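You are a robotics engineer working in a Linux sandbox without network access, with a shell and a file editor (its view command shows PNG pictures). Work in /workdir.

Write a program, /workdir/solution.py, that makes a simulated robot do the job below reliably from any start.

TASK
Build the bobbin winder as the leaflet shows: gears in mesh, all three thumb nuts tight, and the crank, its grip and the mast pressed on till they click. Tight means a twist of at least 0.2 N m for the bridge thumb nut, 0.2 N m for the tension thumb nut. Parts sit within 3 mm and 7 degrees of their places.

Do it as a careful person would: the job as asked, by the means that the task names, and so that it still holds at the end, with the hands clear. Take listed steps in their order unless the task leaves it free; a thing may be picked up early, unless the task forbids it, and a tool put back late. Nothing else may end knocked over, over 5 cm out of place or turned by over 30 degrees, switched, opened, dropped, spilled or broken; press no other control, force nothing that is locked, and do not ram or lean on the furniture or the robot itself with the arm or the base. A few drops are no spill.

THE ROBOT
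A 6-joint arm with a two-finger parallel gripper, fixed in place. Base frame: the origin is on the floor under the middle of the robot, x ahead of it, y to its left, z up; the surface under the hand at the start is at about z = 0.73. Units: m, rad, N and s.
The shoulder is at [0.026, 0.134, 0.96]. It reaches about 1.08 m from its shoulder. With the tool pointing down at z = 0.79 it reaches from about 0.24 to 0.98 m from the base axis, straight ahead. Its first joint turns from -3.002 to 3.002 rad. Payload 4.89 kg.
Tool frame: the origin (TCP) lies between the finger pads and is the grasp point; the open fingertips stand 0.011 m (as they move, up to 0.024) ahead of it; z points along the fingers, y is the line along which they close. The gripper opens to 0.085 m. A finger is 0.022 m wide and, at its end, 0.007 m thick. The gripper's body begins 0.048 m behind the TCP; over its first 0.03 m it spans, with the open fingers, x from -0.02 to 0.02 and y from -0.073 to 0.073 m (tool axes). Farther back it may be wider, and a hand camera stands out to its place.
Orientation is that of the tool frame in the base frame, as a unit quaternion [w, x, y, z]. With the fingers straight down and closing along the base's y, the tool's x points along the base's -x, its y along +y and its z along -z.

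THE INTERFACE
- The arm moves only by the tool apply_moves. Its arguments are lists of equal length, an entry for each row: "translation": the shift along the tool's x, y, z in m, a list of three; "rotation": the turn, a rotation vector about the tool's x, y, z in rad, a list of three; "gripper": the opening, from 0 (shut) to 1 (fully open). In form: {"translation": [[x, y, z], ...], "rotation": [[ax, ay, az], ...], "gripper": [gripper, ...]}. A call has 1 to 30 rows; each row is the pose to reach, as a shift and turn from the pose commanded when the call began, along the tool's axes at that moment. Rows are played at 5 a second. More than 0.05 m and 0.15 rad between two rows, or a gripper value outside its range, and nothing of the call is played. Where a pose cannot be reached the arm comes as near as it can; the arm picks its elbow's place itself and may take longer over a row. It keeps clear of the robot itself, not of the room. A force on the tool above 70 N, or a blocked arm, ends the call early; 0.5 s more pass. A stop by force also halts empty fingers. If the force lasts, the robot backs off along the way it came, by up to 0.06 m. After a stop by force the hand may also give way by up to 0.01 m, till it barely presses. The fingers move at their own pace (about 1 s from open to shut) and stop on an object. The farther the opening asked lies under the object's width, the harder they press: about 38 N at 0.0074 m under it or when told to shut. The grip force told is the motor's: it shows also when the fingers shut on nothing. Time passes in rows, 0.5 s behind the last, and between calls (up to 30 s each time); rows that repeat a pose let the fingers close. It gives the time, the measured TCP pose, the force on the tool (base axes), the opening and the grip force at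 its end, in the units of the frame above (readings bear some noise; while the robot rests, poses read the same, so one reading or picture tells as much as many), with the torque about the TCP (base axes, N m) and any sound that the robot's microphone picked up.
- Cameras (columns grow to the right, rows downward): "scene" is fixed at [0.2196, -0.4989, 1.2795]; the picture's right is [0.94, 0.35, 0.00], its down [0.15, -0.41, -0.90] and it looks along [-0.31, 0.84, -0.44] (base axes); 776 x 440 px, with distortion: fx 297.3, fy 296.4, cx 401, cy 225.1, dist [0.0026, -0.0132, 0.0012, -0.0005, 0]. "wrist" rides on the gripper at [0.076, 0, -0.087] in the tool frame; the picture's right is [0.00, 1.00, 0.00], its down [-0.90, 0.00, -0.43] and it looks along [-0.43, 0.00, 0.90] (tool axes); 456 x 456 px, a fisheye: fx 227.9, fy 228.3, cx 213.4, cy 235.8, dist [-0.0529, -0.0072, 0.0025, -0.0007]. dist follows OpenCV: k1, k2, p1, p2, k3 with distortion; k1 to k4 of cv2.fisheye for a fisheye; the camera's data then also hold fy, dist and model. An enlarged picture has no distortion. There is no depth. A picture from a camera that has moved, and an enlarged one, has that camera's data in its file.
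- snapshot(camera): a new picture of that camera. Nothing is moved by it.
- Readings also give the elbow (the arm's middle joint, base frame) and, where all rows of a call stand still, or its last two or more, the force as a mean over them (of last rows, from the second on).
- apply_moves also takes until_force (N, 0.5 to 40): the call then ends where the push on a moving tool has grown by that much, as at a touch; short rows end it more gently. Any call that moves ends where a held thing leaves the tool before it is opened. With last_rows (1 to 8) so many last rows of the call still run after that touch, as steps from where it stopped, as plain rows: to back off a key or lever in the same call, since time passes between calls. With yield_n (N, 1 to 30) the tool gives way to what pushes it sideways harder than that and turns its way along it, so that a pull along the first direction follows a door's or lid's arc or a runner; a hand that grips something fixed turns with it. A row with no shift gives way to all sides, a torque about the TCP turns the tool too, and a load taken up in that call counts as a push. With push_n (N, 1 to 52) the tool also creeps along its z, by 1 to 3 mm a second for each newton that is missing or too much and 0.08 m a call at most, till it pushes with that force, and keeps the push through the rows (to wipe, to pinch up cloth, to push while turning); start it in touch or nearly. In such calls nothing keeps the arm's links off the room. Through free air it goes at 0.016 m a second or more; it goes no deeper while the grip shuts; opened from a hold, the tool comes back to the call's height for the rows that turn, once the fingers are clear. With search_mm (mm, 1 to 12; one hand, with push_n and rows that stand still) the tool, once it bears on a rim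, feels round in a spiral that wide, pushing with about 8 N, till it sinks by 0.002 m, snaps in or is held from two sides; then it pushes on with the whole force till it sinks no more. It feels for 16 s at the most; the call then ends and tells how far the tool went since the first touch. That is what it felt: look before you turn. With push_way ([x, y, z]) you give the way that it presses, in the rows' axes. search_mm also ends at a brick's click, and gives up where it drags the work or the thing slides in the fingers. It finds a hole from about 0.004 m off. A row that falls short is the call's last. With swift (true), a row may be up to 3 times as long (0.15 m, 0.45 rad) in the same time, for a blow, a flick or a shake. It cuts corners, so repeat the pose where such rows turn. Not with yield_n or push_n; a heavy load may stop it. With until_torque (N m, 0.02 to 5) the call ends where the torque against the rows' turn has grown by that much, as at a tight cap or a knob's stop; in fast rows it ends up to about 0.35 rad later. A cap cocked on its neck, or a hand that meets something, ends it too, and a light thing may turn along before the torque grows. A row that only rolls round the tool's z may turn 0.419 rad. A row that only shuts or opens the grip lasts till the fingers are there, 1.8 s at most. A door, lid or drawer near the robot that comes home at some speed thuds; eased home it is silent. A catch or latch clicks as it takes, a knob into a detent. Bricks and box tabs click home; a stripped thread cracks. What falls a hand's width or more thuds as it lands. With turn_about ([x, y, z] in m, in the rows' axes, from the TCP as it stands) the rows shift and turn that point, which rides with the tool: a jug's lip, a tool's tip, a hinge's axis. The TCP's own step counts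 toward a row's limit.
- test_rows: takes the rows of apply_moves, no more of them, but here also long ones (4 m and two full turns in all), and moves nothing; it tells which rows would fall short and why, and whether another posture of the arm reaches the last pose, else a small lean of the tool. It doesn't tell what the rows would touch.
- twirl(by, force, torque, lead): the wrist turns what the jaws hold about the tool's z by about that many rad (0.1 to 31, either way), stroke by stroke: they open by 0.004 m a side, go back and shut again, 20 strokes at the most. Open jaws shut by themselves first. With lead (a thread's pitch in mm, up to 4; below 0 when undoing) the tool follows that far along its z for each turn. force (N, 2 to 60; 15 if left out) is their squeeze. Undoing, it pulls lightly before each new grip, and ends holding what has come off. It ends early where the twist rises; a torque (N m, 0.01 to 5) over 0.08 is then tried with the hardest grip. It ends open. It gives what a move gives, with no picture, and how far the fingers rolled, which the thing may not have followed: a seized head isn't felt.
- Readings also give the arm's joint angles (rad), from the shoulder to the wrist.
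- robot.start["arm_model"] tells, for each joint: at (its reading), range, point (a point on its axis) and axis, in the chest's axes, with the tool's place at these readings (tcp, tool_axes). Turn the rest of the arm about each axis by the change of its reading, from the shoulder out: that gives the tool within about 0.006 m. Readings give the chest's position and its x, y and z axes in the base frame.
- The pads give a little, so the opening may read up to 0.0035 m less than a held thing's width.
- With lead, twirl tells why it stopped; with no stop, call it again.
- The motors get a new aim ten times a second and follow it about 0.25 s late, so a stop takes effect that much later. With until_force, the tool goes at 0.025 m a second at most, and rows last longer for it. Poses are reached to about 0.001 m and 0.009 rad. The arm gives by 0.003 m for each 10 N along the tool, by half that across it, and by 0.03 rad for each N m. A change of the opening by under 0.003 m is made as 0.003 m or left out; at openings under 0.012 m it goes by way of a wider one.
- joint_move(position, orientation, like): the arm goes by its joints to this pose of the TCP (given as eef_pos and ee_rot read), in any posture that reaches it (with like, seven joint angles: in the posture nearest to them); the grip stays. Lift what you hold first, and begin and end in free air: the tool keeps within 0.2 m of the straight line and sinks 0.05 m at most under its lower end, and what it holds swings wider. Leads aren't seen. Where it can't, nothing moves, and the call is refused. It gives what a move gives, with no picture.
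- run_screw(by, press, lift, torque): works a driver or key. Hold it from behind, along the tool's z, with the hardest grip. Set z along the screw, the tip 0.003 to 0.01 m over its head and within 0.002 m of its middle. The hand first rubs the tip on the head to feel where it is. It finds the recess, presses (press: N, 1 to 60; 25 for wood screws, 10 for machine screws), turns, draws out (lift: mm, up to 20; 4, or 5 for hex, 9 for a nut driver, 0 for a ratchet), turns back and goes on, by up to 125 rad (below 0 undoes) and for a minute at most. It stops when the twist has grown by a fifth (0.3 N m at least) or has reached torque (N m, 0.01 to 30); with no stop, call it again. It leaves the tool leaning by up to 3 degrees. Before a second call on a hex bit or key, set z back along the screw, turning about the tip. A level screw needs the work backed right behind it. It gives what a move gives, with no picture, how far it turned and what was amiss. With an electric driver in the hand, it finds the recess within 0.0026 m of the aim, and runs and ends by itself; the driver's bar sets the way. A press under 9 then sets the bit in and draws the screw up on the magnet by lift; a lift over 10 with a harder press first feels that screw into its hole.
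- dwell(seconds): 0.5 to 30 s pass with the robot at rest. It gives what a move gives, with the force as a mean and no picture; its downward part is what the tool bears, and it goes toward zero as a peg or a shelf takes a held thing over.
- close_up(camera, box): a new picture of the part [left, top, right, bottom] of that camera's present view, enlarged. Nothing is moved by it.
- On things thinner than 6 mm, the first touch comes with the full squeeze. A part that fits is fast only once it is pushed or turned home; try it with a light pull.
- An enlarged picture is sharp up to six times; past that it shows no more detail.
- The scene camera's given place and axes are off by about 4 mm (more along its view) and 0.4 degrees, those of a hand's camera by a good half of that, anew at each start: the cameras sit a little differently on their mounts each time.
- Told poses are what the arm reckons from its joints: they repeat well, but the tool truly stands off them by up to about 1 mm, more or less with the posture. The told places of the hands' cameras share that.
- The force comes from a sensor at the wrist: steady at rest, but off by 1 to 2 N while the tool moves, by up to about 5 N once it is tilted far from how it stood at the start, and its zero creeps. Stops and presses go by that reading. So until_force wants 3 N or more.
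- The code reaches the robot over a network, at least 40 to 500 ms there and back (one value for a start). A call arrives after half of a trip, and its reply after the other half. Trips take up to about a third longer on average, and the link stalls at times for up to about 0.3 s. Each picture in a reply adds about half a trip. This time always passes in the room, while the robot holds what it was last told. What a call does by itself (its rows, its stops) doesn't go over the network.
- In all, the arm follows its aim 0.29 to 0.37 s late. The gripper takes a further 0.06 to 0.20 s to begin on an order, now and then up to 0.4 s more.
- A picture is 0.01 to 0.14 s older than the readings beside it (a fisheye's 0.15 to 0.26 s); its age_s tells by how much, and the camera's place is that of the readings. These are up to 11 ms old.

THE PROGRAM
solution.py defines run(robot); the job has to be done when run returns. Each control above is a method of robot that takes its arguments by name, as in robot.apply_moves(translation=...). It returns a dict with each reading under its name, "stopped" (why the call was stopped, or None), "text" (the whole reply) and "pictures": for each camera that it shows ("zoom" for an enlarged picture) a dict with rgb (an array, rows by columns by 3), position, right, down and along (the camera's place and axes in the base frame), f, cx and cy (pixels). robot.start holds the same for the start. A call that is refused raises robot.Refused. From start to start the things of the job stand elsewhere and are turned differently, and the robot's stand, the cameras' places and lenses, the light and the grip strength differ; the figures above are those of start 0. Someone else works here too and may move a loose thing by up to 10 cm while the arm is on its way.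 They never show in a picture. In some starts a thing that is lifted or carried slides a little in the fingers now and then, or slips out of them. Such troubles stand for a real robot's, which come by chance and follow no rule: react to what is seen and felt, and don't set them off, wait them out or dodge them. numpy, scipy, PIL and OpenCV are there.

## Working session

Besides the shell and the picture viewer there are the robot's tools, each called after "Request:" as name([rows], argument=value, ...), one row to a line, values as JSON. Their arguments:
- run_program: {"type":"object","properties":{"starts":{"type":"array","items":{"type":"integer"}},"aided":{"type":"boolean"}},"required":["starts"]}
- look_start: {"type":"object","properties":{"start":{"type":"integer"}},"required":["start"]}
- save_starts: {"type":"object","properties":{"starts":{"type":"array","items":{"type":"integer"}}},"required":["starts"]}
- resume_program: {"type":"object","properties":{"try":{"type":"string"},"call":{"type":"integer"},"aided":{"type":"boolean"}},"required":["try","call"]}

Start 0 reads:
clock: 0.0
eef_pos: [0.3732, 0.2185, 1.0007]
ee_rot: [-0.001, 0.0, 1.0, 0.0]
ft_force: [0.0, 0.0, 0.0]
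ft_torque: [0.0, 0.0, 0.0]
finger_gap: 0.0851
grasp_force: 0.0
joint angles: [0.25, -0.269, 0.0, 2.169, 1.899, 1.571, 0.251]
elbow: [-0.0508, -0.0209, 1.3701]
chest position: [-0.0001, -0.0, 0.9599]
chest axes: [[1.0, 0.0, 0.0], [0.0, 1.0, 0.0], [0.0, 0.0, 1.0]]
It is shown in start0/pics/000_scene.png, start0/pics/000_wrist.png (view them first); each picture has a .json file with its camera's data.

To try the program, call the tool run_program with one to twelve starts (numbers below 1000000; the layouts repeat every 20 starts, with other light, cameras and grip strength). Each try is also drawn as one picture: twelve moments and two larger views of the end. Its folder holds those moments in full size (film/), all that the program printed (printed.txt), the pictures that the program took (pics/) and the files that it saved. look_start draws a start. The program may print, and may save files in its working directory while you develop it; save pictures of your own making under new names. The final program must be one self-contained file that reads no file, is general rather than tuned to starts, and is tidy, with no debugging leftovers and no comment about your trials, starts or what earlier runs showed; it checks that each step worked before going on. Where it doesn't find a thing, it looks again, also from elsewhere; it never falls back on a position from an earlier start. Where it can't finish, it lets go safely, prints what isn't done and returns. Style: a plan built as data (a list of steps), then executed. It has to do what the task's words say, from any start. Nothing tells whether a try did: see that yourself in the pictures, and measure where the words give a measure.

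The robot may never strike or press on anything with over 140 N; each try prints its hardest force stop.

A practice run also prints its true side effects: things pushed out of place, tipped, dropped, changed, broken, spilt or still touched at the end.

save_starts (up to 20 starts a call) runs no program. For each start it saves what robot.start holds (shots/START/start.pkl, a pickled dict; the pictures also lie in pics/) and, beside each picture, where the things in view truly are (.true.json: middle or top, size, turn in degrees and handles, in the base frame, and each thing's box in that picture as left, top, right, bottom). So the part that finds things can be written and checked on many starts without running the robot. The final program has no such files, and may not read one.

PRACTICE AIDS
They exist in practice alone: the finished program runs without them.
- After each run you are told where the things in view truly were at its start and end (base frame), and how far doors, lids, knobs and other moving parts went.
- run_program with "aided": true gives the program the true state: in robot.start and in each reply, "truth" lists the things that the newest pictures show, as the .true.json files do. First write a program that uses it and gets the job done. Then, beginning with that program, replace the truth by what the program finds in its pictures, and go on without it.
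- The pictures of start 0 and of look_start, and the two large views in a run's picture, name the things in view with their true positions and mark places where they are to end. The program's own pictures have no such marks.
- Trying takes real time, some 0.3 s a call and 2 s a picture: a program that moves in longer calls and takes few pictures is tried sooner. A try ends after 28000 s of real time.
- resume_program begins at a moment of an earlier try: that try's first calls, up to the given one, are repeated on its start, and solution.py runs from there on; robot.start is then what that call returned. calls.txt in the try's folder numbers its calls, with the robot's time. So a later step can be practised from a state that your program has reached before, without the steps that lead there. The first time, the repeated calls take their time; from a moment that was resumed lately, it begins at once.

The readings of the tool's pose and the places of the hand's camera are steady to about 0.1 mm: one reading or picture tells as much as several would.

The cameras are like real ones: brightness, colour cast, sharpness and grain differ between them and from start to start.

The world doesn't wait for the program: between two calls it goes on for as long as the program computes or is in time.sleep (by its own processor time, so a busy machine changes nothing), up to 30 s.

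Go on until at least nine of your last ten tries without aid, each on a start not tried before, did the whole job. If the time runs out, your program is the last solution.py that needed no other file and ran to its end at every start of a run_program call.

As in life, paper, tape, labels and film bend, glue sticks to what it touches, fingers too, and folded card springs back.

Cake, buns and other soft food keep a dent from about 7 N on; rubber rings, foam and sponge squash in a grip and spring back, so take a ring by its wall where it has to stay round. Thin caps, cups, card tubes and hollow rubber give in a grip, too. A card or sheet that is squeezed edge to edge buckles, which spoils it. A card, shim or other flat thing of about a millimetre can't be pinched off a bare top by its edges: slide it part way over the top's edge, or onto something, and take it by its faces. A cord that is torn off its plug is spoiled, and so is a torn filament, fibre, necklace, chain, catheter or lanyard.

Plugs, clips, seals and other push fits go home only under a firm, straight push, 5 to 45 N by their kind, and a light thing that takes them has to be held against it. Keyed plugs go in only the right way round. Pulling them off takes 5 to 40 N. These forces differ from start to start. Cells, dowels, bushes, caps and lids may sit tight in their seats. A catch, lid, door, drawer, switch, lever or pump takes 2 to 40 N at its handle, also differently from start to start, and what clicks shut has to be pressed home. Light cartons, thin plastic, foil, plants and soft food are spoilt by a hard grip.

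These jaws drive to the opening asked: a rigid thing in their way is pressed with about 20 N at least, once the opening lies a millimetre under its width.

```bash
cd /workdir; ls -laR . | head -50; cat start0/pics/*.json; nproc; free -g; python3 -c "import numpy, scipy, cv2, PIL; print(numpy.__version__, scipy.__version__, cv2.__version__, PIL.__version__)"; pip list 2>/dev/null
```

```text
.:
total 16
drwxr-xr-x  4 agent agent 4096 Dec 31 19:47 .
drwxr-xr-x 22 root  root  4096 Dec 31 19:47 ..
drwxr-xr-x  2 agent agent 4096 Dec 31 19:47 pics
drwxr-xr-x  3 agent agent 4096 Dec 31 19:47 start0

./pics:
total 8
drwxr-xr-x 2 agent agent 4096 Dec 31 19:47 .
drwxr-xr-x 4 agent agent 4096 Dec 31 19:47 ..

./start0:
total 12
drwxr-xr-x 3 agent agent 4096 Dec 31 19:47 .
drwxr-xr-x 4 agent agent 4096 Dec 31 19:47 ..
drwxr-xr-x 2 agent agent 4096 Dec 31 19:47 pics

./start0/pics:
total 852
drwxr-xr-x 2 agent agent   4096 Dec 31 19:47 .
drwxr-xr-x 3 agent agent   4096 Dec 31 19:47 ..
-rw-r--r-- 1 agent agent    275 Jan  1  1970 000_scene.json
-rw-r--r-- 1 agent agent 501031 Jan  1  1970 000_scene.png
-rw-r--r-- 1 agent agent    273 Jan  1  1970 000_wrist.json
-rw-r--r-- 1 agent agent 350198 Jan  1  1970 000_wrist.png
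{"position": [0.2196, -0.4989, 1.2795], "right": [0.9385, 0.3452, 0.0], "down": [0.1526, -0.4149, -0.897], "along": [-0.3096, 0.8419, -0.442], "f": 297.3, "cx": 401.0, "cy": 225.1, "fy": 296.4, "dist": [0.0026, -0.0132, 0.0012, -0.0005, 0], "model": "radial", "age_s": 0.045}{"position": [0.2977, 0.218, 1.0886], "right": [-0.0001, 1.0, -0.0017], "down": [0.9028, 0.0009, 0.4301], "along": [0.4301, -0.0014, -0.9028], "f": 227.9, "cx": 213.4, "cy": 235.8, "fy": 228.3, "dist": [-0.0529, -0.0072, 0.0025, -0.0007], "model": "fisheye", "age_s": 0.18}2
               total        used        free      shared  buff/cache   available
Mem:               3           0           3           0           0           3
Swap:              0           0           0
2.3.5 1.16.1 4.12.0 12.3.0
```

View /workdir/start0/pics/000_scene.png

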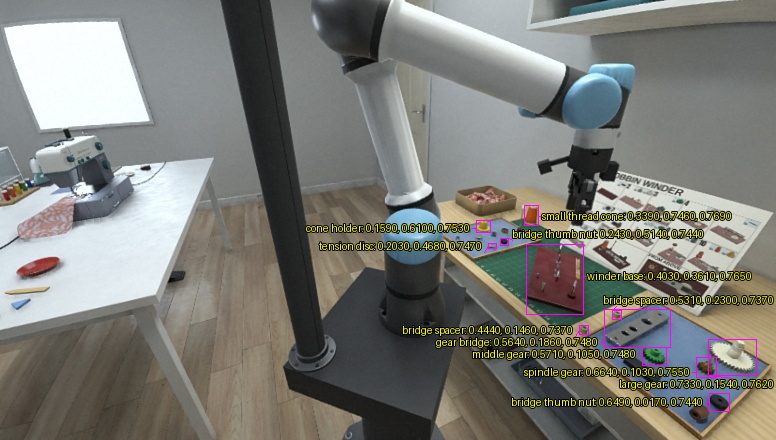

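View /workdir/start0/pics/000_wrist.png

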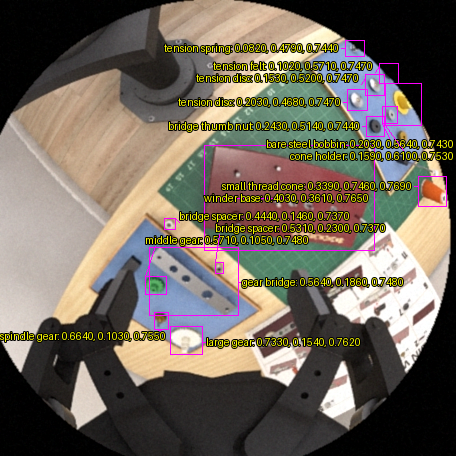

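Request:
save_starts(starts=[0,1,2,3,4,5,6,7,8,9,10,11,12,13,14,15,16,17,18,19])

```text
shots/0: start.pkl, pics/000_scene.true.json, pics/000_wrist.true.json
shots/1: start.pkl, pics/000_scene.true.json, pics/000_wrist.true.json
shots/2: start.pkl, pics/000_scene.true.json, pics/000_wrist.true.json
shots/3: start.pkl, pics/000_scene.true.json, pics/000_wrist.true.json
shots/4: start.pkl, pics/000_scene.true.json, pics/000_wrist.true.json
shots/5: start.pkl, pics/000_scene.true.json, pics/000_wrist.true.json
shots/6: start.pkl, pics/000_scene.true.json, pics/000_wrist.true.json
shots/7: start.pkl, pics/000_scene.true.json, pics/000_wrist.true.json
shots/8: start.pkl, pics/000_scene.true.json, pics/000_wrist.true.json
shots/9: start.pkl, pics/000_scene.true.json, pics/000_wrist.true.json
shots/10: start.pkl, pics/000_scene.true.json, pics/000_wrist.true.json
shots/11: start.pkl, pics/000_scene.true.json, pics/000_wrist.true.json
shots/12: start.pkl, pics/000_scene.true.json, pics/000_wrist.true.json
shots/13: start.pkl, pics/000_scene.true.json, pics/000_wrist.true.json
shots/14: start.pkl, pics/000_scene.true.json, pics/000_wrist.true.json
shots/15: start.pkl, pics/000_scene.true.json, pics/000_wrist.true.json
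shots/16: start.pkl, pics/000_scene.true.json, pics/000_wrist.true.json
shots/17: start.pkl, pics/000_scene.true.json, pics/000_wrist.true.json
shots/18: start.pkl, pics/000_scene.true.json, pics/000_wrist.true.json
shots/19: start.pkl, pics/000_scene.true.json, pics/000_wrist.true.json
```

Request:
look_start(start=1)

```text
clock: 0.0
eef_pos: [0.3868, 0.4219, 0.9966]
ee_rot: [0.001, 0.0, 1.0, 0.0]
ft_force: [0.0, 0.0, 0.0]
ft_torque: [0.0, 0.0, 0.0]
finger_gap: 0.085
grasp_force: 0.1
joint angles: [0.658, 0.122, 0.0, 1.824, 1.946, 1.571, 0.658]
elbow: [0.0959, 0.037, 1.3822]
chest position: [0.0002, -0.0, 0.9598]
chest axes: [[1.0, 0.0, 0.0], [0.0, 1.0, 0.0], [0.0, 0.0, 1.0]]
pictures: runs/002_start1/pics/000_scene.png, runs/002_start1/pics/000_wrist.png
```

```bash
cd /workdir; ls -R shots/0 runs; cat shots/0/pics/000_scene.true.json; echo; cat shots/0/pics/000_wrist.true.json; python3 -c "
import pickle
d=pickle.load(open('shots/0/start.pkl','rb'))
for k,v in d.items():
    if k!='pictures': print(k, repr(v))
for k,v in d['pictures'].items():
    print(k,{a:(b if a!='rgb' else b.shape) for a,b in v.items()})
"
```

```text
runs:
002_start1

runs/002_start1:
pics

runs/002_start1/pics:
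000_scene.json
000_scene.png
000_wrist.json
000_wrist.png

shots/0:
pics
start.pkl

shots/0/pics:
000_scene.json
000_scene.png
000_scene.true.json
000_wrist.json
000_wrist.png
000_wrist.true.json
{"time_s": 0.0, "things": [{"name": "winder base", "centre": [0.403, 0.361, 0.765], "size": [0.3, 0.136, 0.07], "yaw": 82.0, "tilt": 0, "foot_top_z": [0.73, 0.8], "box": [526, 244, 583, 314]}, {"name": "large gear", "centre": [0.733, 0.154, 0.762], "size": [0.075, 0.075, 0.05], "yaw": -16.0, "tilt": 0, "foot_top_z": [0.737, 0.787], "box": [708, 339, 756, 375]}, {"name": "middle gear", "centre": [0.571, 0.105, 0.748], "size": [0.039, 0.039, 0.022], "yaw": -119.0, "tilt": 0, "foot_top_z": [0.737, 0.759], "box": [642, 347, 666, 365]}, {"name": "spindle gear", "centre": [0.664, 0.103, 0.755], "size": [0.027, 0.027, 0.037], "yaw": -45.0, "tilt": 0, "foot_top_z": [0.737, 0.774], "box": [696, 357, 716, 377]}, {"name": "bridge spacer", "centre": [0.531, 0.23, 0.737], "size": [0.016, 0.016, 0.014], "yaw": -24.0, "tilt": 0, "foot_top_z": [0.73, 0.744], "box": [612, 310, 621, 319]}, {"name": "bridge spacer", "centre": [0.444, 0.146, 0.737], "size": [0.016, 0.016, 0.014], "yaw": -52.0, "tilt": 0, "foot_top_z": [0.73, 0.744], "box": [579, 325, 588, 334]}, {"name": "gear bridge", "centre": [0.564, 0.186, 0.748], "size": [0.198, 0.034, 0.006], "yaw": 45.0, "tilt": 0, "foot_top_z": [0.745, 0.751], "box": [604, 309, 670, 347]}, {"name": "bare steel bobbin", "centre": [0.203, 0.564, 0.743], "size": [0.02, 0.02, 0.012], "yaw": -44.0, "tilt": 0, "foot_top_z": [0.737, 0.748]}, {"name": "tension disc", "centre": [0.153, 0.52, 0.747], "size": [0.028, 0.027, 0.004], "yaw": -46.0, "tilt": 0, "foot_top_z": [0.745, 0.749]}, {"name": "tension disc", "centre": [0.203, 0.468, 0.747], "size": [0.028, 0.027, 0.004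], "yaw": -46.0, "tilt": 0, "foot_top_z": [0.745, 0.749], "box": [488, 243, 496, 248]}, {"name": "tension felt", "centre": [0.102, 0.571, 0.747], "size": [0.026, 0.025, 0.004], "yaw": -46.0, "tilt": 0, "foot_top_z": [0.745, 0.749]}, {"name": "tension spring", "centre": [0.082, 0.479, 0.744], "size": [0.014, 0.014, 0.015], "yaw": 119.0, "tilt": 0, "foot_top_z": [0.737, 0.752]}, {"name": "cone holder", "centre": [0.159, 0.61, 0.753], "size": [0.054, 0.054, 0.032], "yaw": -46.0, "tilt": 0, "foot_top_z": [0.737, 0.769], "box": [476, 220, 490, 232]}, {"name": "small thread cone", "centre": [0.339, 0.746, 0.769], "size": [0.048, 0.048, 0.078], "yaw": 59.0, "tilt": 0, "foot_top_z": [0.73, 0.808], "box": [524, 205, 538, 225]}, {"name": "bridge thumb nut", "centre": [0.649, 0.017, 0.744], "size": [0.026, 0.026, 0.014], "yaw": 13.0, "tilt": 0, "foot_top_z": [0.737, 0.751], "box": [709, 393, 729, 411]}, {"name": "bridge thumb nut", "centre": [0.243, 0.514, 0.744], "size": [0.026, 0.026, 0.014], "yaw": -94.0, "tilt": 0, "foot_top_z": [0.737, 0.751], "box": [500, 238, 508, 245]}]}
{"time_s": 0.0, "things": [{"name": "winder base", "centre": [0.403, 0.361, 0.765], "size": [0.3, 0.136, 0.07], "yaw": 82.0, "tilt": 0, "foot_top_z": [0.73, 0.8], "box": [204, 145, 374, 250]}, {"name": "large gear", "centre": [0.733, 0.154, 0.762], "size": [0.075, 0.075, 0.05], "yaw": -16.0, "tilt": 0, "foot_top_z": [0.737, 0.787], "box": [170, 326, 202, 354]}, {"name": "middle gear", "centre": [0.571, 0.105, 0.748], "size": [0.039, 0.039, 0.022], "yaw": -119.0, "tilt": 0, "foot_top_z": [0.737, 0.759], "box": [145, 276, 166, 294]}, {"name": "spindle gear", "centre": [0.664, 0.103, 0.755], "size": [0.027, 0.027, 0.037], "yaw": -45.0, "tilt": 0, "foot_top_z": [0.737, 0.774], "box": [154, 312, 168, 329]}, {"name":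 "bridge spacer", "centre": [0.531, 0.23, 0.737], "size": [0.016, 0.016, 0.014], "yaw": -24.0, "tilt": 0, "foot_top_z": [0.73, 0.744], "box": [215, 262, 223, 273]}, {"name": "bridge spacer", "centre": [0.444, 0.146, 0.737], "size": [0.016, 0.016, 0.014], "yaw": -52.0, "tilt": 0, "foot_top_z": [0.73, 0.744], "box": [164, 218, 175, 229]}, {"name": "gear bridge", "centre": [0.564, 0.186, 0.748], "size": [0.198, 0.034, 0.006], "yaw": 45.0, "tilt": 0, "foot_top_z": [0.745, 0.751], "box": [149, 247, 238, 315]}, {"name": "bare steel bobbin", "centre": [0.203, 0.564, 0.743], "size": [0.02, 0.02, 0.012], "yaw": -44.0, "tilt": 0, "foot_top_z": [0.737, 0.748], "box": [382, 106, 397, 123]}, {"name": "tension disc", "centre": [0.153, 0.52, 0.747], "size": [0.028, 0.027, 0.004], "yaw": -46.0, "tilt": 0, "foot_top_z": [0.745, 0.749], "box": [365, 74, 384, 95]}, {"name": "tension disc", "centre": [0.203, 0.468, 0.747], "size": [0.028, 0.027, 0.004], "yaw": -46.0, "tilt": 0, "foot_top_z": [0.745, 0.749], "box": [347, 89, 367, 110]}, {"name": "tension felt", "centre": [0.102, 0.571, 0.747], "size": [0.026, 0.025, 0.004], "yaw": -46.0, "tilt": 0, "foot_top_z": [0.745, 0.749], "box": [379, 63, 398, 83]}, {"name": "tension spring", "centre": [0.082, 0.479, 0.744], "size": [0.014, 0.014, 0.015], "yaw": 119.0, "tilt": 0, "foot_top_z": [0.737, 0.752], "box": [345, 40, 364, 56]}, {"name": "cone holder", "centre": [0.159, 0.61, 0.753], "size": [0.054, 0.054, 0.032], "yaw": -46.0, "tilt": 0, "foot_top_z": [0.737, 0.769], "box": [385, 83, 421, 125]}, {"name": "small thread cone", "centre": [0.339, 0.746, 0.769], "size": [0.048, 0.048, 0.078], "yaw": 59.0, "tilt": 0, "foot_top_z": [0.73, 0.808], "box": [418, 176, 446, 206]}, {"name": "bridge thumb nut", "centre": [0.649, 0.017, 0.744], "size": [0.026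, 0.026, 0.014], "yaw": 13.0, "tilt": 0, "foot_top_z": [0.737, 0.751]}, {"name": "bridge thumb nut", "centre": [0.243, 0.514, 0.744], "size": [0.026, 0.026, 0.014], "yaw": -94.0, "tilt": 0, "foot_top_z": [0.737, 0.751], "box": [366, 116, 384, 136]}]}stopped None
text 'clock: 0.0\neef_pos: [0.3732, 0.2185, 1.0007]\nee_rot: [-0.001, 0.0, 1.0, 0.0]\nft_force: [0.0, 0.0, 0.0]\nft_torque: [0.0, 0.0, 0.0]\nfinger_gap: 0.0851\ngrasp_force: 0.0\njoint angles: [0.25, -0.269, 0.0, 2.169, 1.899, 1.571, 0.251]\nelbow: [-0.0508, -0.0209, 1.3701]\nchest position: [-0.0001, -0.0, 0.9599]\nchest axes: [[1.0, 0.0, 0.0], [0.0, 1.0, 0.0], [0.0, 0.0, 1.0]]'
clock 0.0
eef_pos [0.3732, 0.2185, 1.0007]
ee_rot [-0.001, 0.0, 1.0, 0.0]
ft_force [0.0, 0.0, 0.0]
ft_torque [0.0, 0.0, 0.0]
finger_gap 0.0851
grasp_force 0.0
joint angles [0.25, -0.269, 0.0, 2.169, 1.899, 1.571, 0.251]
elbow [-0.0508, -0.0209, 1.3701]
chest position [-0.0001, -0.0, 0.9599]
chest axes [[1.0, 0.0, 0.0], [0.0, 1.0, 0.0], [0.0, 0.0, 1.0]]
arm_model {'at': [0.25045, -0.26896, 0.0, 2.16927, 1.89909, 1.57045, 0.25063], 'range': [[-2.96706, 2.96706], [-1.65806, 1.95477], [0.0, 0.0], [0.03491, 2.86234], [-1.15192, 4.76475], [-2.96706, 2.96706], [-3.05433, 3.05433]], 'point': [[0.06, 0.0, 0.0], [0.0258, 0.1337, 0.0], [0.0258, 0.1337, 0.0], [-0.0512, -0.0212, 0.4097], [0.3082, 0.0707, 0.2829], [0.2767, 0.1937, 0.2829], [0.3735, 0.2185, 0.1828]], 'axis': [[0.0, 0.0, 1.0], [-0.2478, 0.9688, 0.0], [0.0, 0.0, 0.0], [-0.2478, 0.9688, 0.0], [0.2478, -0.9688, 0.0], [-0.9688, -0.2478, 0.0011], [-0.0011, 0.0, -1.0]], 'slides': [False, False, False, False, False, False, False], 'tcp': [0.3733, 0.2185, 0.0408], 'tool_axes': [[-1.0, 0.0002, 0.0011], [0.0002, 1.0, 0.0], [-0.0011, 0.0, -1.0]]}
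scene {'position': array([ 0.2196, -0.4989,  1.2795]), 'right': array([0.9385, 0.3452, 0.    ]), 'down': array([ 0.1526, -0.4149, -0.897 ]), 'along': array([-0.3096,  0.8419, -0.442 ]), 'f': 297.3, 'cx': 401.0, 'cy': 225.1, 'fy': 296.4, 'dist': array([ 0.0026, -0.0132,  0.0012, -0.0005,  0.    ]), 'model': 'radial', 'age_s': 0.045, 'rgb': (440, 776, 3)}
wrist {'position': array([0.2977, 0.218 , 1.0886]), 'right': array([-1.0e-04,  1.0e+00, -1.7e-03]), 'down': array([9.028e-01, 9.000e-04, 4.301e-01]), 'along': array([ 0.4301, -0.0014, -0.9028]), 'f': 227.9, 'cx': 213.4, 'cy': 235.8, 'fy': 228.3, 'dist': array([-0.0529, -0.0072,  0.0025, -0.0007]), 'model': 'fisheye', 'age_s': 0.18, 'rgb': (456, 456, 3)}
```

View /workdir/runs/002_start1/pics/000_scene.png

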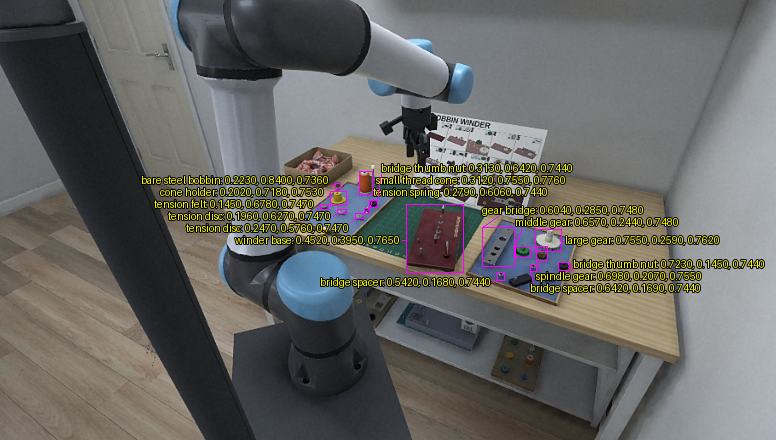

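View /workdir/runs/002_start1/pics/000_wrist.png

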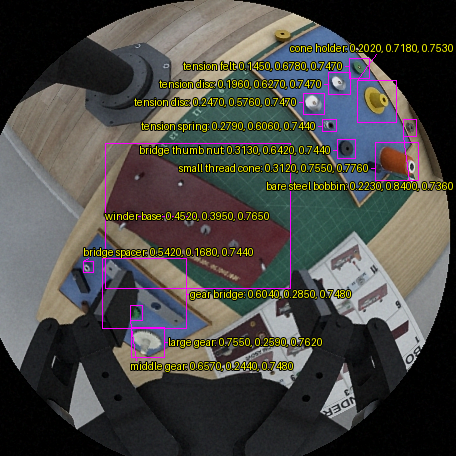

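```bash
cd /workdir; python3 -c "
import json,pickle
for s in range(20):
    a=json.load(open(f'shots/{s}/pics/000_scene.true.json'))
    d=pickle.load(open(f'shots/{s}/start.pkl','rb'))
    print('==',s,d['eef_pos'],d['ee_rot'],d['pictures']['scene']['position'],d['pictures']['scene']['rgb'].shape,d['pictures']['wrist']['rgb'].shape, d['pictures']['wrist']['f'])
    for t in a['things']:
        print('  ',t['name'],t['centre'],t['size'],t['yaw'],t['tilt'],t['foot_top_z'],[k for k in t if k not in ('name','centre','size','yaw','tilt','foot_top_z','box')])
" | head -150
```

```text
== 0 [0.3732, 0.2185, 1.0007] [-0.001, 0.0, 1.0, 0.0] [ 0.2196 -0.4989  1.2795] (440, 776, 3) (456, 456, 3) 227.9
   winder base [0.403, 0.361, 0.765] [0.3, 0.136, 0.07] 82.0 0 [0.73, 0.8] []
   large gear [0.733, 0.154, 0.762] [0.075, 0.075, 0.05] -16.0 0 [0.737, 0.787] []
   middle gear [0.571, 0.105, 0.748] [0.039, 0.039, 0.022] -119.0 0 [0.737, 0.759] []
   spindle gear [0.664, 0.103, 0.755] [0.027, 0.027, 0.037] -45.0 0 [0.737, 0.774] []
   bridge spacer [0.531, 0.23, 0.737] [0.016, 0.016, 0.014] -24.0 0 [0.73, 0.744] []
   bridge spacer [0.444, 0.146, 0.737] [0.016, 0.016, 0.014] -52.0 0 [0.73, 0.744] []
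   gear bridge [0.564, 0.186, 0.748] [0.198, 0.034, 0.006] 45.0 0 [0.745, 0.751] []
   bare steel bobbin [0.203, 0.564, 0.743] [0.02, 0.02, 0.012] -44.0 0 [0.737, 0.748] []
   tension disc [0.153, 0.52, 0.747] [0.028, 0.027, 0.004] -46.0 0 [0.745, 0.749] []
   tension disc [0.203, 0.468, 0.747] [0.028, 0.027, 0.004] -46.0 0 [0.745, 0.749] []
   tension felt [0.102, 0.571, 0.747] [0.026, 0.025, 0.004] -46.0 0 [0.745, 0.749] []
   tension spring [0.082, 0.479, 0.744] [0.014, 0.014, 0.015] 119.0 0 [0.737, 0.752] []
   cone holder [0.159, 0.61, 0.753] [0.054, 0.054, 0.032] -46.0 0 [0.737, 0.769] []
   small thread cone [0.339, 0.746, 0.769] [0.048, 0.048, 0.078] 59.0 0 [0.73, 0.808] []
   bridge thumb nut [0.649, 0.017, 0.744] [0.026, 0.026, 0.014] 13.0 0 [0.737, 0.751] []
   bridge thumb nut [0.243, 0.514, 0.744] [0.026, 0.026, 0.014] -94.0 0 [0.737, 0.751] []
== 1 [0.3868, 0.4219, 0.9966] [0.001, 0.0, 1.0, 0.0] [ 0.0503 -0.499   1.4393] (440, 776, 3) (456, 456, 3) 227.9
   winder base [0.452, 0.395, 0.765] [0.3, 0.136, 0.07] 59.0 0 [0.73, 0.8] []
   large gear [0.755, 0.259, 0.762] [0.075, 0.075, 0.05] 117.0 0 [0.737, 0.787] []
   middle gear [0.657, 0.244, 0.748] [0.039, 0.039, 0.022] -48.0 0 [0.737, 0.759] []
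   spindle gear [0.698, 0.207, 0.755] [0.027, 0.027, 0.037] 19.0 0 [0.737, 0.774] []
   bridge spacer [0.542, 0.168, 0.744] [0.016, 0.016, 0.014] -115.0 0 [0.737, 0.751] []
   bridge spacer [0.642, 0.169, 0.744] [0.016, 0.016, 0.014] -48.0 0 [0.737, 0.751] []
   gear bridge [0.604, 0.285, 0.748] [0.198, 0.034, 0.006] 42.0 0 [0.745, 0.751] []
   bare steel bobbin [0.223, 0.84, 0.736] [0.02, 0.02, 0.012] -95.0 0 [0.73, 0.741] []
   tension disc [0.196, 0.627, 0.747] [0.028, 0.027, 0.004] -45.0 0 [0.745, 0.749] []
   tension disc [0.247, 0.576, 0.747] [0.028, 0.027, 0.004] -45.0 0 [0.745, 0.749] []
   tension felt [0.145, 0.678, 0.747] [0.026, 0.025, 0.004] -45.0 0 [0.745, 0.749] []
   tension spring [0.279, 0.606, 0.744] [0.014, 0.014, 0.015] 149.0 0 [0.737, 0.752] []
   cone holder [0.202, 0.718, 0.753] [0.054, 0.054, 0.032] -45.0 0 [0.737, 0.769] []
   small thread cone [0.312, 0.755, 0.776] [0.048, 0.048, 0.078] -141.0 0 [0.737, 0.815] []
   bridge thumb nut [0.723, 0.145, 0.744] [0.026, 0.026, 0.014] 59.0 3 [0.736, 0.752] []
   bridge thumb nut [0.313, 0.642, 0.744] [0.026, 0.026, 0.014] -170.0 0 [0.737, 0.751] []
== 2 [0.2893, 0.5152, 0.9975] [0.0, 0.0, 1.0, 0.0] [ 0.0498 -0.4992  1.4392] (440, 776, 3) (456, 456, 3) 227.9
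   winder base [0.436, 0.374, 0.765] [0.3, 0.136, 0.07] 74.0 0 [0.73, 0.8] []
   large gear [0.724, 0.219, 0.762] [0.075, 0.075, 0.05] -43.0 0 [0.737, 0.787] []
   middle gear [0.639, 0.117, 0.748] [0.039, 0.039, 0.022] -112.0 0 [0.737, 0.759] []
   spindle gear [0.695, 0.098, 0.755] [0.027, 0.027, 0.037] -126.0 0 [0.737, 0.774] []
   bridge spacer [0.571, 0.277, 0.737] [0.016, 0.016, 0.014] -145.0 0 [0.73, 0.744] []
   bridge spacer [0.53, 0.112, 0.744] [0.016, 0.016, 0.014] 169.0 0 [0.737, 0.751] []
   gear bridge [0.605, 0.215, 0.748] [0.198, 0.034, 0.006] 47.0 0 [0.745, 0.751] []
   bare steel bobbin [0.263, 0.557, 0.743] [0.02, 0.02, 0.012] 87.0 0 [0.737, 0.748] []
   tension disc [0.196, 0.556, 0.747] [0.028, 0.027, 0.004] -45.0 0 [0.745, 0.749] []
   tension disc [0.247, 0.506, 0.747] [0.028, 0.027, 0.004] -45.0 0 [0.745, 0.749] []
   tension felt [0.145, 0.607, 0.747] [0.026, 0.025, 0.004] -45.0 0 [0.745, 0.749] []
   tension spring [0.291, 0.631, 0.744] [0.014, 0.014, 0.015] 35.0 0 [0.737, 0.752] []
   cone holder [0.202, 0.647, 0.753] [0.054, 0.054, 0.032] -45.0 0 [0.737, 0.769] []
   small thread cone [0.431, 0.714, 0.769] [0.048, 0.048, 0.078] 29.0 0 [0.73, 0.808] []
   bridge thumb nut [0.814, 0.181, 0.744] [0.026, 0.026, 0.014] 32.0 0 [0.737, 0.751] []
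   bridge thumb nut [0.188, 0.719, 0.74] [0.026, 0.026, 0.014] 75.0 30 [0.725, 0.755] []
== 3 [0.6328, 0.0813, 0.997] [0.0, 0.001, 1.0, 0.0] [0.3995 0.6494 1.4391] (440, 776, 3) (456, 456, 3) 227.9
   winder base [0.376, 0.397, 0.765] [0.3, 0.136, 0.07] 145.0 0 [0.73, 0.8] []
   large gear [0.705, 0.238, 0.762] [0.075, 0.075, 0.05] -63.0 0 [0.737, 0.787] []
   middle gear [0.606, 0.215, 0.748] [0.039, 0.039, 0.022] -42.0 0 [0.737, 0.759] []
   spindle gear [0.654, 0.172, 0.755] [0.027, 0.027, 0.037] -42.0 0 [0.737, 0.774] []
   bridge spacer [0.558, 0.175, 0.744] [0.016, 0.016, 0.014] -42.0 0 [0.737, 0.751] []
   bridge spacer [0.6, 0.138, 0.744] [0.016, 0.016, 0.014] -42.0 0 [0.737, 0.751] []
   gear bridge [0.549, 0.25, 0.748] [0.198, 0.034, 0.006] 48.0 0 [0.745, 0.751] []
   bare steel bobbin [0.03, 0.594, 0.743] [0.02, 0.02, 0.012] -115.0 0 [0.737, 0.748] []
   tension disc [0.161, 0.592, 0.747] [0.028, 0.027, 0.004] -45.0 0 [0.745, 0.749] []
   tension disc [0.211, 0.541, 0.747] [0.028, 0.027, 0.004] -45.0 0 [0.745, 0.749] []
   tension felt [0.11, 0.643, 0.747] [0.026, 0.025, 0.004] -45.0 0 [0.745, 0.749] []
   tension spring [0.186, 0.786, 0.737] [0.014, 0.014, 0.015] 91.0 0 [0.73, 0.745] []
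   cone holder [0.196, 0.651, 0.753] [0.054, 0.054, 0.032] -94.0 0 [0.737, 0.769] []
   small thread cone [0.325, 0.752, 0.769] [0.048, 0.048, 0.078] -1.0 0 [0.73, 0.808] []
   bridge thumb nut [0.602, 0.067, 0.744] [0.026, 0.026, 0.014] 75.0 0 [0.737, 0.751] []
   bridge thumb nut [0.113, 0.556, 0.744] [0.026, 0.026, 0.014] 112.0 0 [0.737, 0.751] []
== 4 [0.5295, 0.1831, 1.0439] [0.0, 0.001, 1.0, 0.0] [0.3999 0.6495 1.4388] (440, 776, 3) (456, 456, 3) 227.9
   winder base [0.42, 0.494, 0.765] [0.3, 0.136, 0.07] 31.0 0 [0.73, 0.8] []
   large gear [0.781, 0.358, 0.762] [0.075, 0.075, 0.05] 134.0 0 [0.737, 0.787] []
   middle gear [0.67, 0.268, 0.748] [0.039, 0.039, 0.022] -59.0 0 [0.737, 0.759] []
   spindle gear [0.768, 0.248, 0.755] [0.027, 0.027, 0.037] 75.0 0 [0.737, 0.774] []
   bridge spacer [0.552, 0.324, 0.737] [0.016, 0.016, 0.014] 143.0 0 [0.73, 0.744] []
   bridge spacer [0.624, 0.384, 0.737] [0.016, 0.016, 0.014] 32.0 0 [0.73, 0.744] []
   gear bridge [0.659, 0.339, 0.748] [0.198, 0.034, 0.006] 43.0 0 [0.745, 0.751] []
   bare steel bobbin [0.221, 0.617, 0.743] [0.02, 0.02, 0.012] -110.0 0 [0.737, 0.748] []
   tension disc [0.231, 0.663, 0.747] [0.028, 0.027, 0.004] -45.0 0 [0.745, 0.749] []
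   tension disc [0.282, 0.612, 0.747] [0.028, 0.027, 0.004] -45.0 0 [0.745, 0.749] []
   tension felt [0.18, 0.713, 0.747] [0.026, 0.025, 0.004] -45.0 0 [0.745, 0.749] []
   tension spring [0.195, 0.569, 0.744] [0.014, 0.014, 0.015] -97.0 0 [0.737, 0.752] []
   cone holder [0.237, 0.753, 0.753] [0.054, 0.054, 0.032] -45.0 0 [0.737, 0.769] []
   small thread cone [0.42, 0.802, 0.769] [0.048, 0.048, 0.078] -61.0 0 [0.73, 0.808] []
   bridge thumb nut [0.737, 0.184, 0.744] [0.026, 0.026, 0.014] -47.0 0 [0.737, 0.751] []
   bridge thumb nut [0.147, 0.58, 0.74] [0.026, 0.026, 0.014] -168.0 28 [0.725, 0.754] []
== 5 [0.4216, 0.334, 1.042] [0.001, -0.001, 1.0, 0.0] [ 0.2207 -0.6493  1.4393] (440, 776, 3) (456, 456, 3) 227.9
   winder base [0.538, 0.358, 0.765] [0.3, 0.136, 0.07] -129.0 0 [0.73, 0.8] []
   large gear [0.825, 0.232, 0.762] [0.075, 0.075, 0.05] -48.0 0 [0.737, 0.787] []
   middle gear [0.753, 0.168, 0.748] [0.039, 0.039, 0.022] 68.0 0 [0.737, 0.759] []
   spindle gear [0.893, 0.175, 0.755] [0.027, 0.027, 0.037] -171.0 0 [0.737, 0.774] []
   bridge spacer [0.602, 0.226, 0.737] [0.016, 0.016, 0.014] 27.0 0 [0.73, 0.744] []
   bridge spacer [0.69, 0.164, 0.744] [0.016, 0.016, 0.014] -81.0 0 [0.737, 0.751] []
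   gear bridge [0.694, 0.232, 0.748] [0.198, 0.034, 0.006] 42.0 0 [0.745, 0.751] []
   bare steel bobbin [0.327, 0.585, 0.743] [0.02, 0.02, 0.012] -158.0 0 [0.737, 0.748] []
   tension disc [0.267, 0.556, 0.747] [0.028, 0.027, 0.004] -45.0 0 [0.745, 0.749] []
   tension disc [0.317, 0.506, 0.747] [0.028, 0.027, 0.004] -45.0 0 [0.745, 0.749] []
   tension felt [0.216, 0.607, 0.747] [0.026, 0.025, 0.004] -45.0 0 [0.745, 0.749] []
   tension spring [0.34, 0.752, 0.744] [0.014, 0.014, 0.015] 68.0 0 [0.737, 0.752] []
   cone holder [0.272, 0.647, 0.753] [0.054, 0.054, 0.032] -45.0 0 [0.737, 0.769] []
   small thread cone [0.419, 0.73, 0.769] [0.048, 0.048, 0.078] -112.0 0 [0.73, 0.808] []
   bridge thumb nut [0.773, 0.098, 0.744] [0.026, 0.026, 0.014] -51.0 0 [0.737, 0.751] []
   bridge thumb nut [0.27, 0.458, 0.744] [0.026, 0.026, 0.014] -45.0 0 [0.737, 0.751] []
== 6 [0.4049, 0.1977, 1.0197] [0.0, 0.0, 1.0, 0.0] [0.05   0.4997 1.4389] (440, 776, 3) (456, 456, 3) 227.9
   winder base [0.404, 0.399, 0.765] [0.3, 0.136, 0.07] -151.0 0 [0.73, 0.8] []
   large gear [0.707, 0.277, 0.762] [0.075, 0.075, 0.05] -47.0 0 [0.737, 0.787] []
   middle gear [0.629, 0.235, 0.748] [0.039, 0.039, 0.022] -47.0 0 [0.737, 0.759] []
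   spindle gear [0.691, 0.196, 0.755] [0.027, 0.027, 0.037] 143.0 0 [0.737, 0.774] []
   bridge spacer [0.59, 0.21, 0.744] [0.016, 0.016, 0.014] 46.0 0 [0.737, 0.751] []
   bridge spacer [0.599, 0.166, 0.744] [0.016, 0.016, 0.014] -3.0 0 [0.737, 0.751] []
   gear bridge [0.575, 0.275, 0.748] [0.198, 0.034, 0.006] 43.0 0 [0.745, 0.751] []
   bare steel bobbin [0.264, 0.647, 0.743] [0.02, 0.02, 0.012] -50.0 0 [0.737, 0.748] []
   tension disc [0.161, 0.592, 0.747] [0.028, 0.027, 0.004] -45.0 0 [0.745, 0.749] []
   tension disc [0.211, 0.541, 0.747] [0.028, 0.027, 0.004] -45.0 0 [0.745, 0.749] []
   tension felt [0.11, 0.643, 0.747] [0.026, 0.025, 0.004] -45.0 0 [0.745, 0.749] []
   tension spring [0.156, 0.536, 0.744] [0.014, 0.014, 0.015] 111.0 0 [0.737, 0.752] []
   cone holder [0.166, 0.682, 0.753] [0.054, 0.054, 0.032] -45.0 0 [0.737, 0.769] []
   small thread cone [0.348, 0.733, 0.769] [0.048, 0.048, 0.078] 85.0 0 [0.73, 0.808] []
   bridge thumb nut [0.674, 0.13, 0.744] [0.026, 0.026, 0.014] -170.0 0 [0.737, 0.751] []
   bridge thumb nut [0.223, 0.617, 0.744] [0.026, 0.026, 0.014] -139.0 0 [0.737, 0.751] []
== 7 [0.452, 0.2066, 1.0402] [0.0, 0.0, 1.0, 0.0] [0.2205 0.5    1.2789] (440, 776, 3) (456, 456, 3) 227.9
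   winder base [0.457, 0.39, 0.765] [0.3, 0.136, 0.07] 68.0 0 [0.73, 0.8] []
   large gear [0.72, 0.253, 0.762] [0.075, 0.075, 0.05] 52.0 0 [0.737, 0.787] []
   middle gear [0.659, 0.199, 0.748] [0.039, 0.039, 0.022] -44.0 0 [0.737, 0.759] []
   spindle gear [0.751, 0.153, 0.755] [0.027, 0.027, 0.037] -32.0 0 [0.737, 0.774] []
   bridge spacer [0.609, 0.162, 0.744] [0.016, 0.016, 0.014] -44.0 0 [0.737, 0.751] []
   bridge spacer [0.649, 0.123, 0.744] [0.016, 0.016, 0.014] -44.0 0 [0.737, 0.751] []
   gear bridge [0.604, 0.237, 0.748] [0.198, 0.034, 0.006] 46.0 0 [0.745, 0.751] []
   bare steel bobbin [0.17, 0.525, 0.743] [0.02, 0.02, 0.012] 25.0 0 [0.737, 0.748] []
   tension disc [0.196, 0.556, 0.747] [0.028, 0.027, 0.004] -45.0 0 [0.745, 0.749] []
   tension disc [0.247, 0.506, 0.747] [0.028, 0.027, 0.004] -45.0 0 [0.745, 0.749] []
   tension felt [0.145, 0.607, 0.747] [0.026, 0.025, 0.004] -45.0 0 [0.745, 0.749] []
   tension spring [0.327, 0.597, 0.744] [0.014, 0.014, 0.015] 27.0 0 [0.737, 0.752] []
   cone holder [0.25, 0.675, 0.753] [0.054, 0.054, 0.032] -3.0 0 [0.737, 0.769] []
   small thread cone [0.409, 0.749, 0.769] [0.048, 0.048, 0.078] -2.0 0 [0.73, 0.808] []
   bridge thumb nut [0.695, 0.142, 0.744] [0.026, 0.026, 0.014] 136.0 0 [0.737, 0.751] []
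   bridge thumb nut [0.26, 0.56, 0.744] [0.026, 0.026, 0.014] 73.0 0 [0.737, 0.751] []
== 8 [0.1691, 0.5083, 1.0297] [0.001, 0.001, 1.0, 0.0] [ 0.3996 -0.4991  1.2792] (440, 776, 3) (456, 456, 3) 227.9
   winder base [0.542, 0.369, 0.765] [0.3, 0.136, 0.07] -118.0 0 [0.73, 0.8] []
   large gear [0.858, 0.247, 0.762] [0.075, 0.075, 0.05] -72.0 0 [0.737, 0.787] []
   middle gear [0.765, 0.225, 0.748] [0.039, 0.039, 0.022] -49.0 0 [0.737, 0.759] []
   spindle gear [0.837, 0.138, 0.755] [0.027, 0.027, 0.037] -106.0 0 [0.737, 0.774] []
   bridge spacer [0.585, 0.149, 0.737] [0.016, 0.016, 0.014] 25.0 0 [0.73, 0.744] []
   bridge spacer [0.753, 0.175, 0.744] [0.016, 0.016, 0.014] 49.0 0 [0.737, 0.751] []
   gear bridge [0.713, 0.266, 0.748] [0.198, 0.034, 0.006] 41.0 0 [0.745, 0.751] []
   bare steel bobbin [0.18, 0.595, 0.743] [0.02, 0.02, 0.012] 164.0 0 [0.737, 0.748] []
   tension disc [0.302, 0.592, 0.747] [0.028, 0.027, 0.004] -45.0 0 [0.745, 0.749] []
   tension disc [0.353, 0.541, 0.747] [0.028, 0.027, 0.004] -45.0 0 [0.745, 0.749] []
   tension felt [0.251, 0.643, 0.747] [0.026, 0.025, 0.004] -45.0 0 [0.745, 0.749] []
   tension spring [0.346, 0.762, 0.744] [0.014, 0.014, 0.015] -90.0 0 [0.737, 0.752] []
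   cone holder [0.308, 0.682, 0.753] [0.054, 0.054, 0.032] -45.0 0 [0.737, 0.769] []Traceback (most recent call last):
  File "<string>", line 8, in <module>
    print('  ',t['name'],t['centre'],t['size'],t['yaw'],t['tilt'],t['foot_top_z'],[k for k in t if k not in ('name','centre','size','yaw','tilt','foot_top_z','box')])
    ~~~~~^^^^^^^^^^^^^^^^^^^^^^^^^^^^^^^^^^^^^^^^^^^^^^^^^^^^^^^^^^^^^^^^^^^^^^^^^^^^^^^^^^^^^^^^^^^^^^^^^^^^^^^^^^^^^^^^^^^^^^^^^^^^^^^^^^^^^^^^^^^^^^^^^^^^^^^^^^^^^
BrokenPipeError: [Errno 32] Broken pipe
```

```bash
cd /workdir; mkdir -p tmp; python3 -c "
import pickle, numpy as np
from PIL import Image
ims=[]
for s in range(20):
    d=pickle.load(open(f'shots/{s}/start.pkl','rb'))
    ims.append(d['pictures'])
W=Image.new('RGB',(776*2,440*5))
for k in range(2):
  for i in range(10):
    W.paste(Image.fromarray(ims[k*10+i]['scene']['rgb']),((i%2)*776,(i//2)*440))
  W.save(f'tmp/scenes{k}.png')
W=Image.new('RGB',(456*5,456*4))
for i in range(20):
    W.paste(Image.fromarray(ims[i]['wrist']['rgb']),((i%5)*456,(i//5)*456))
W.save('tmp/wrists.png')
"
```

```text
(no output)
```

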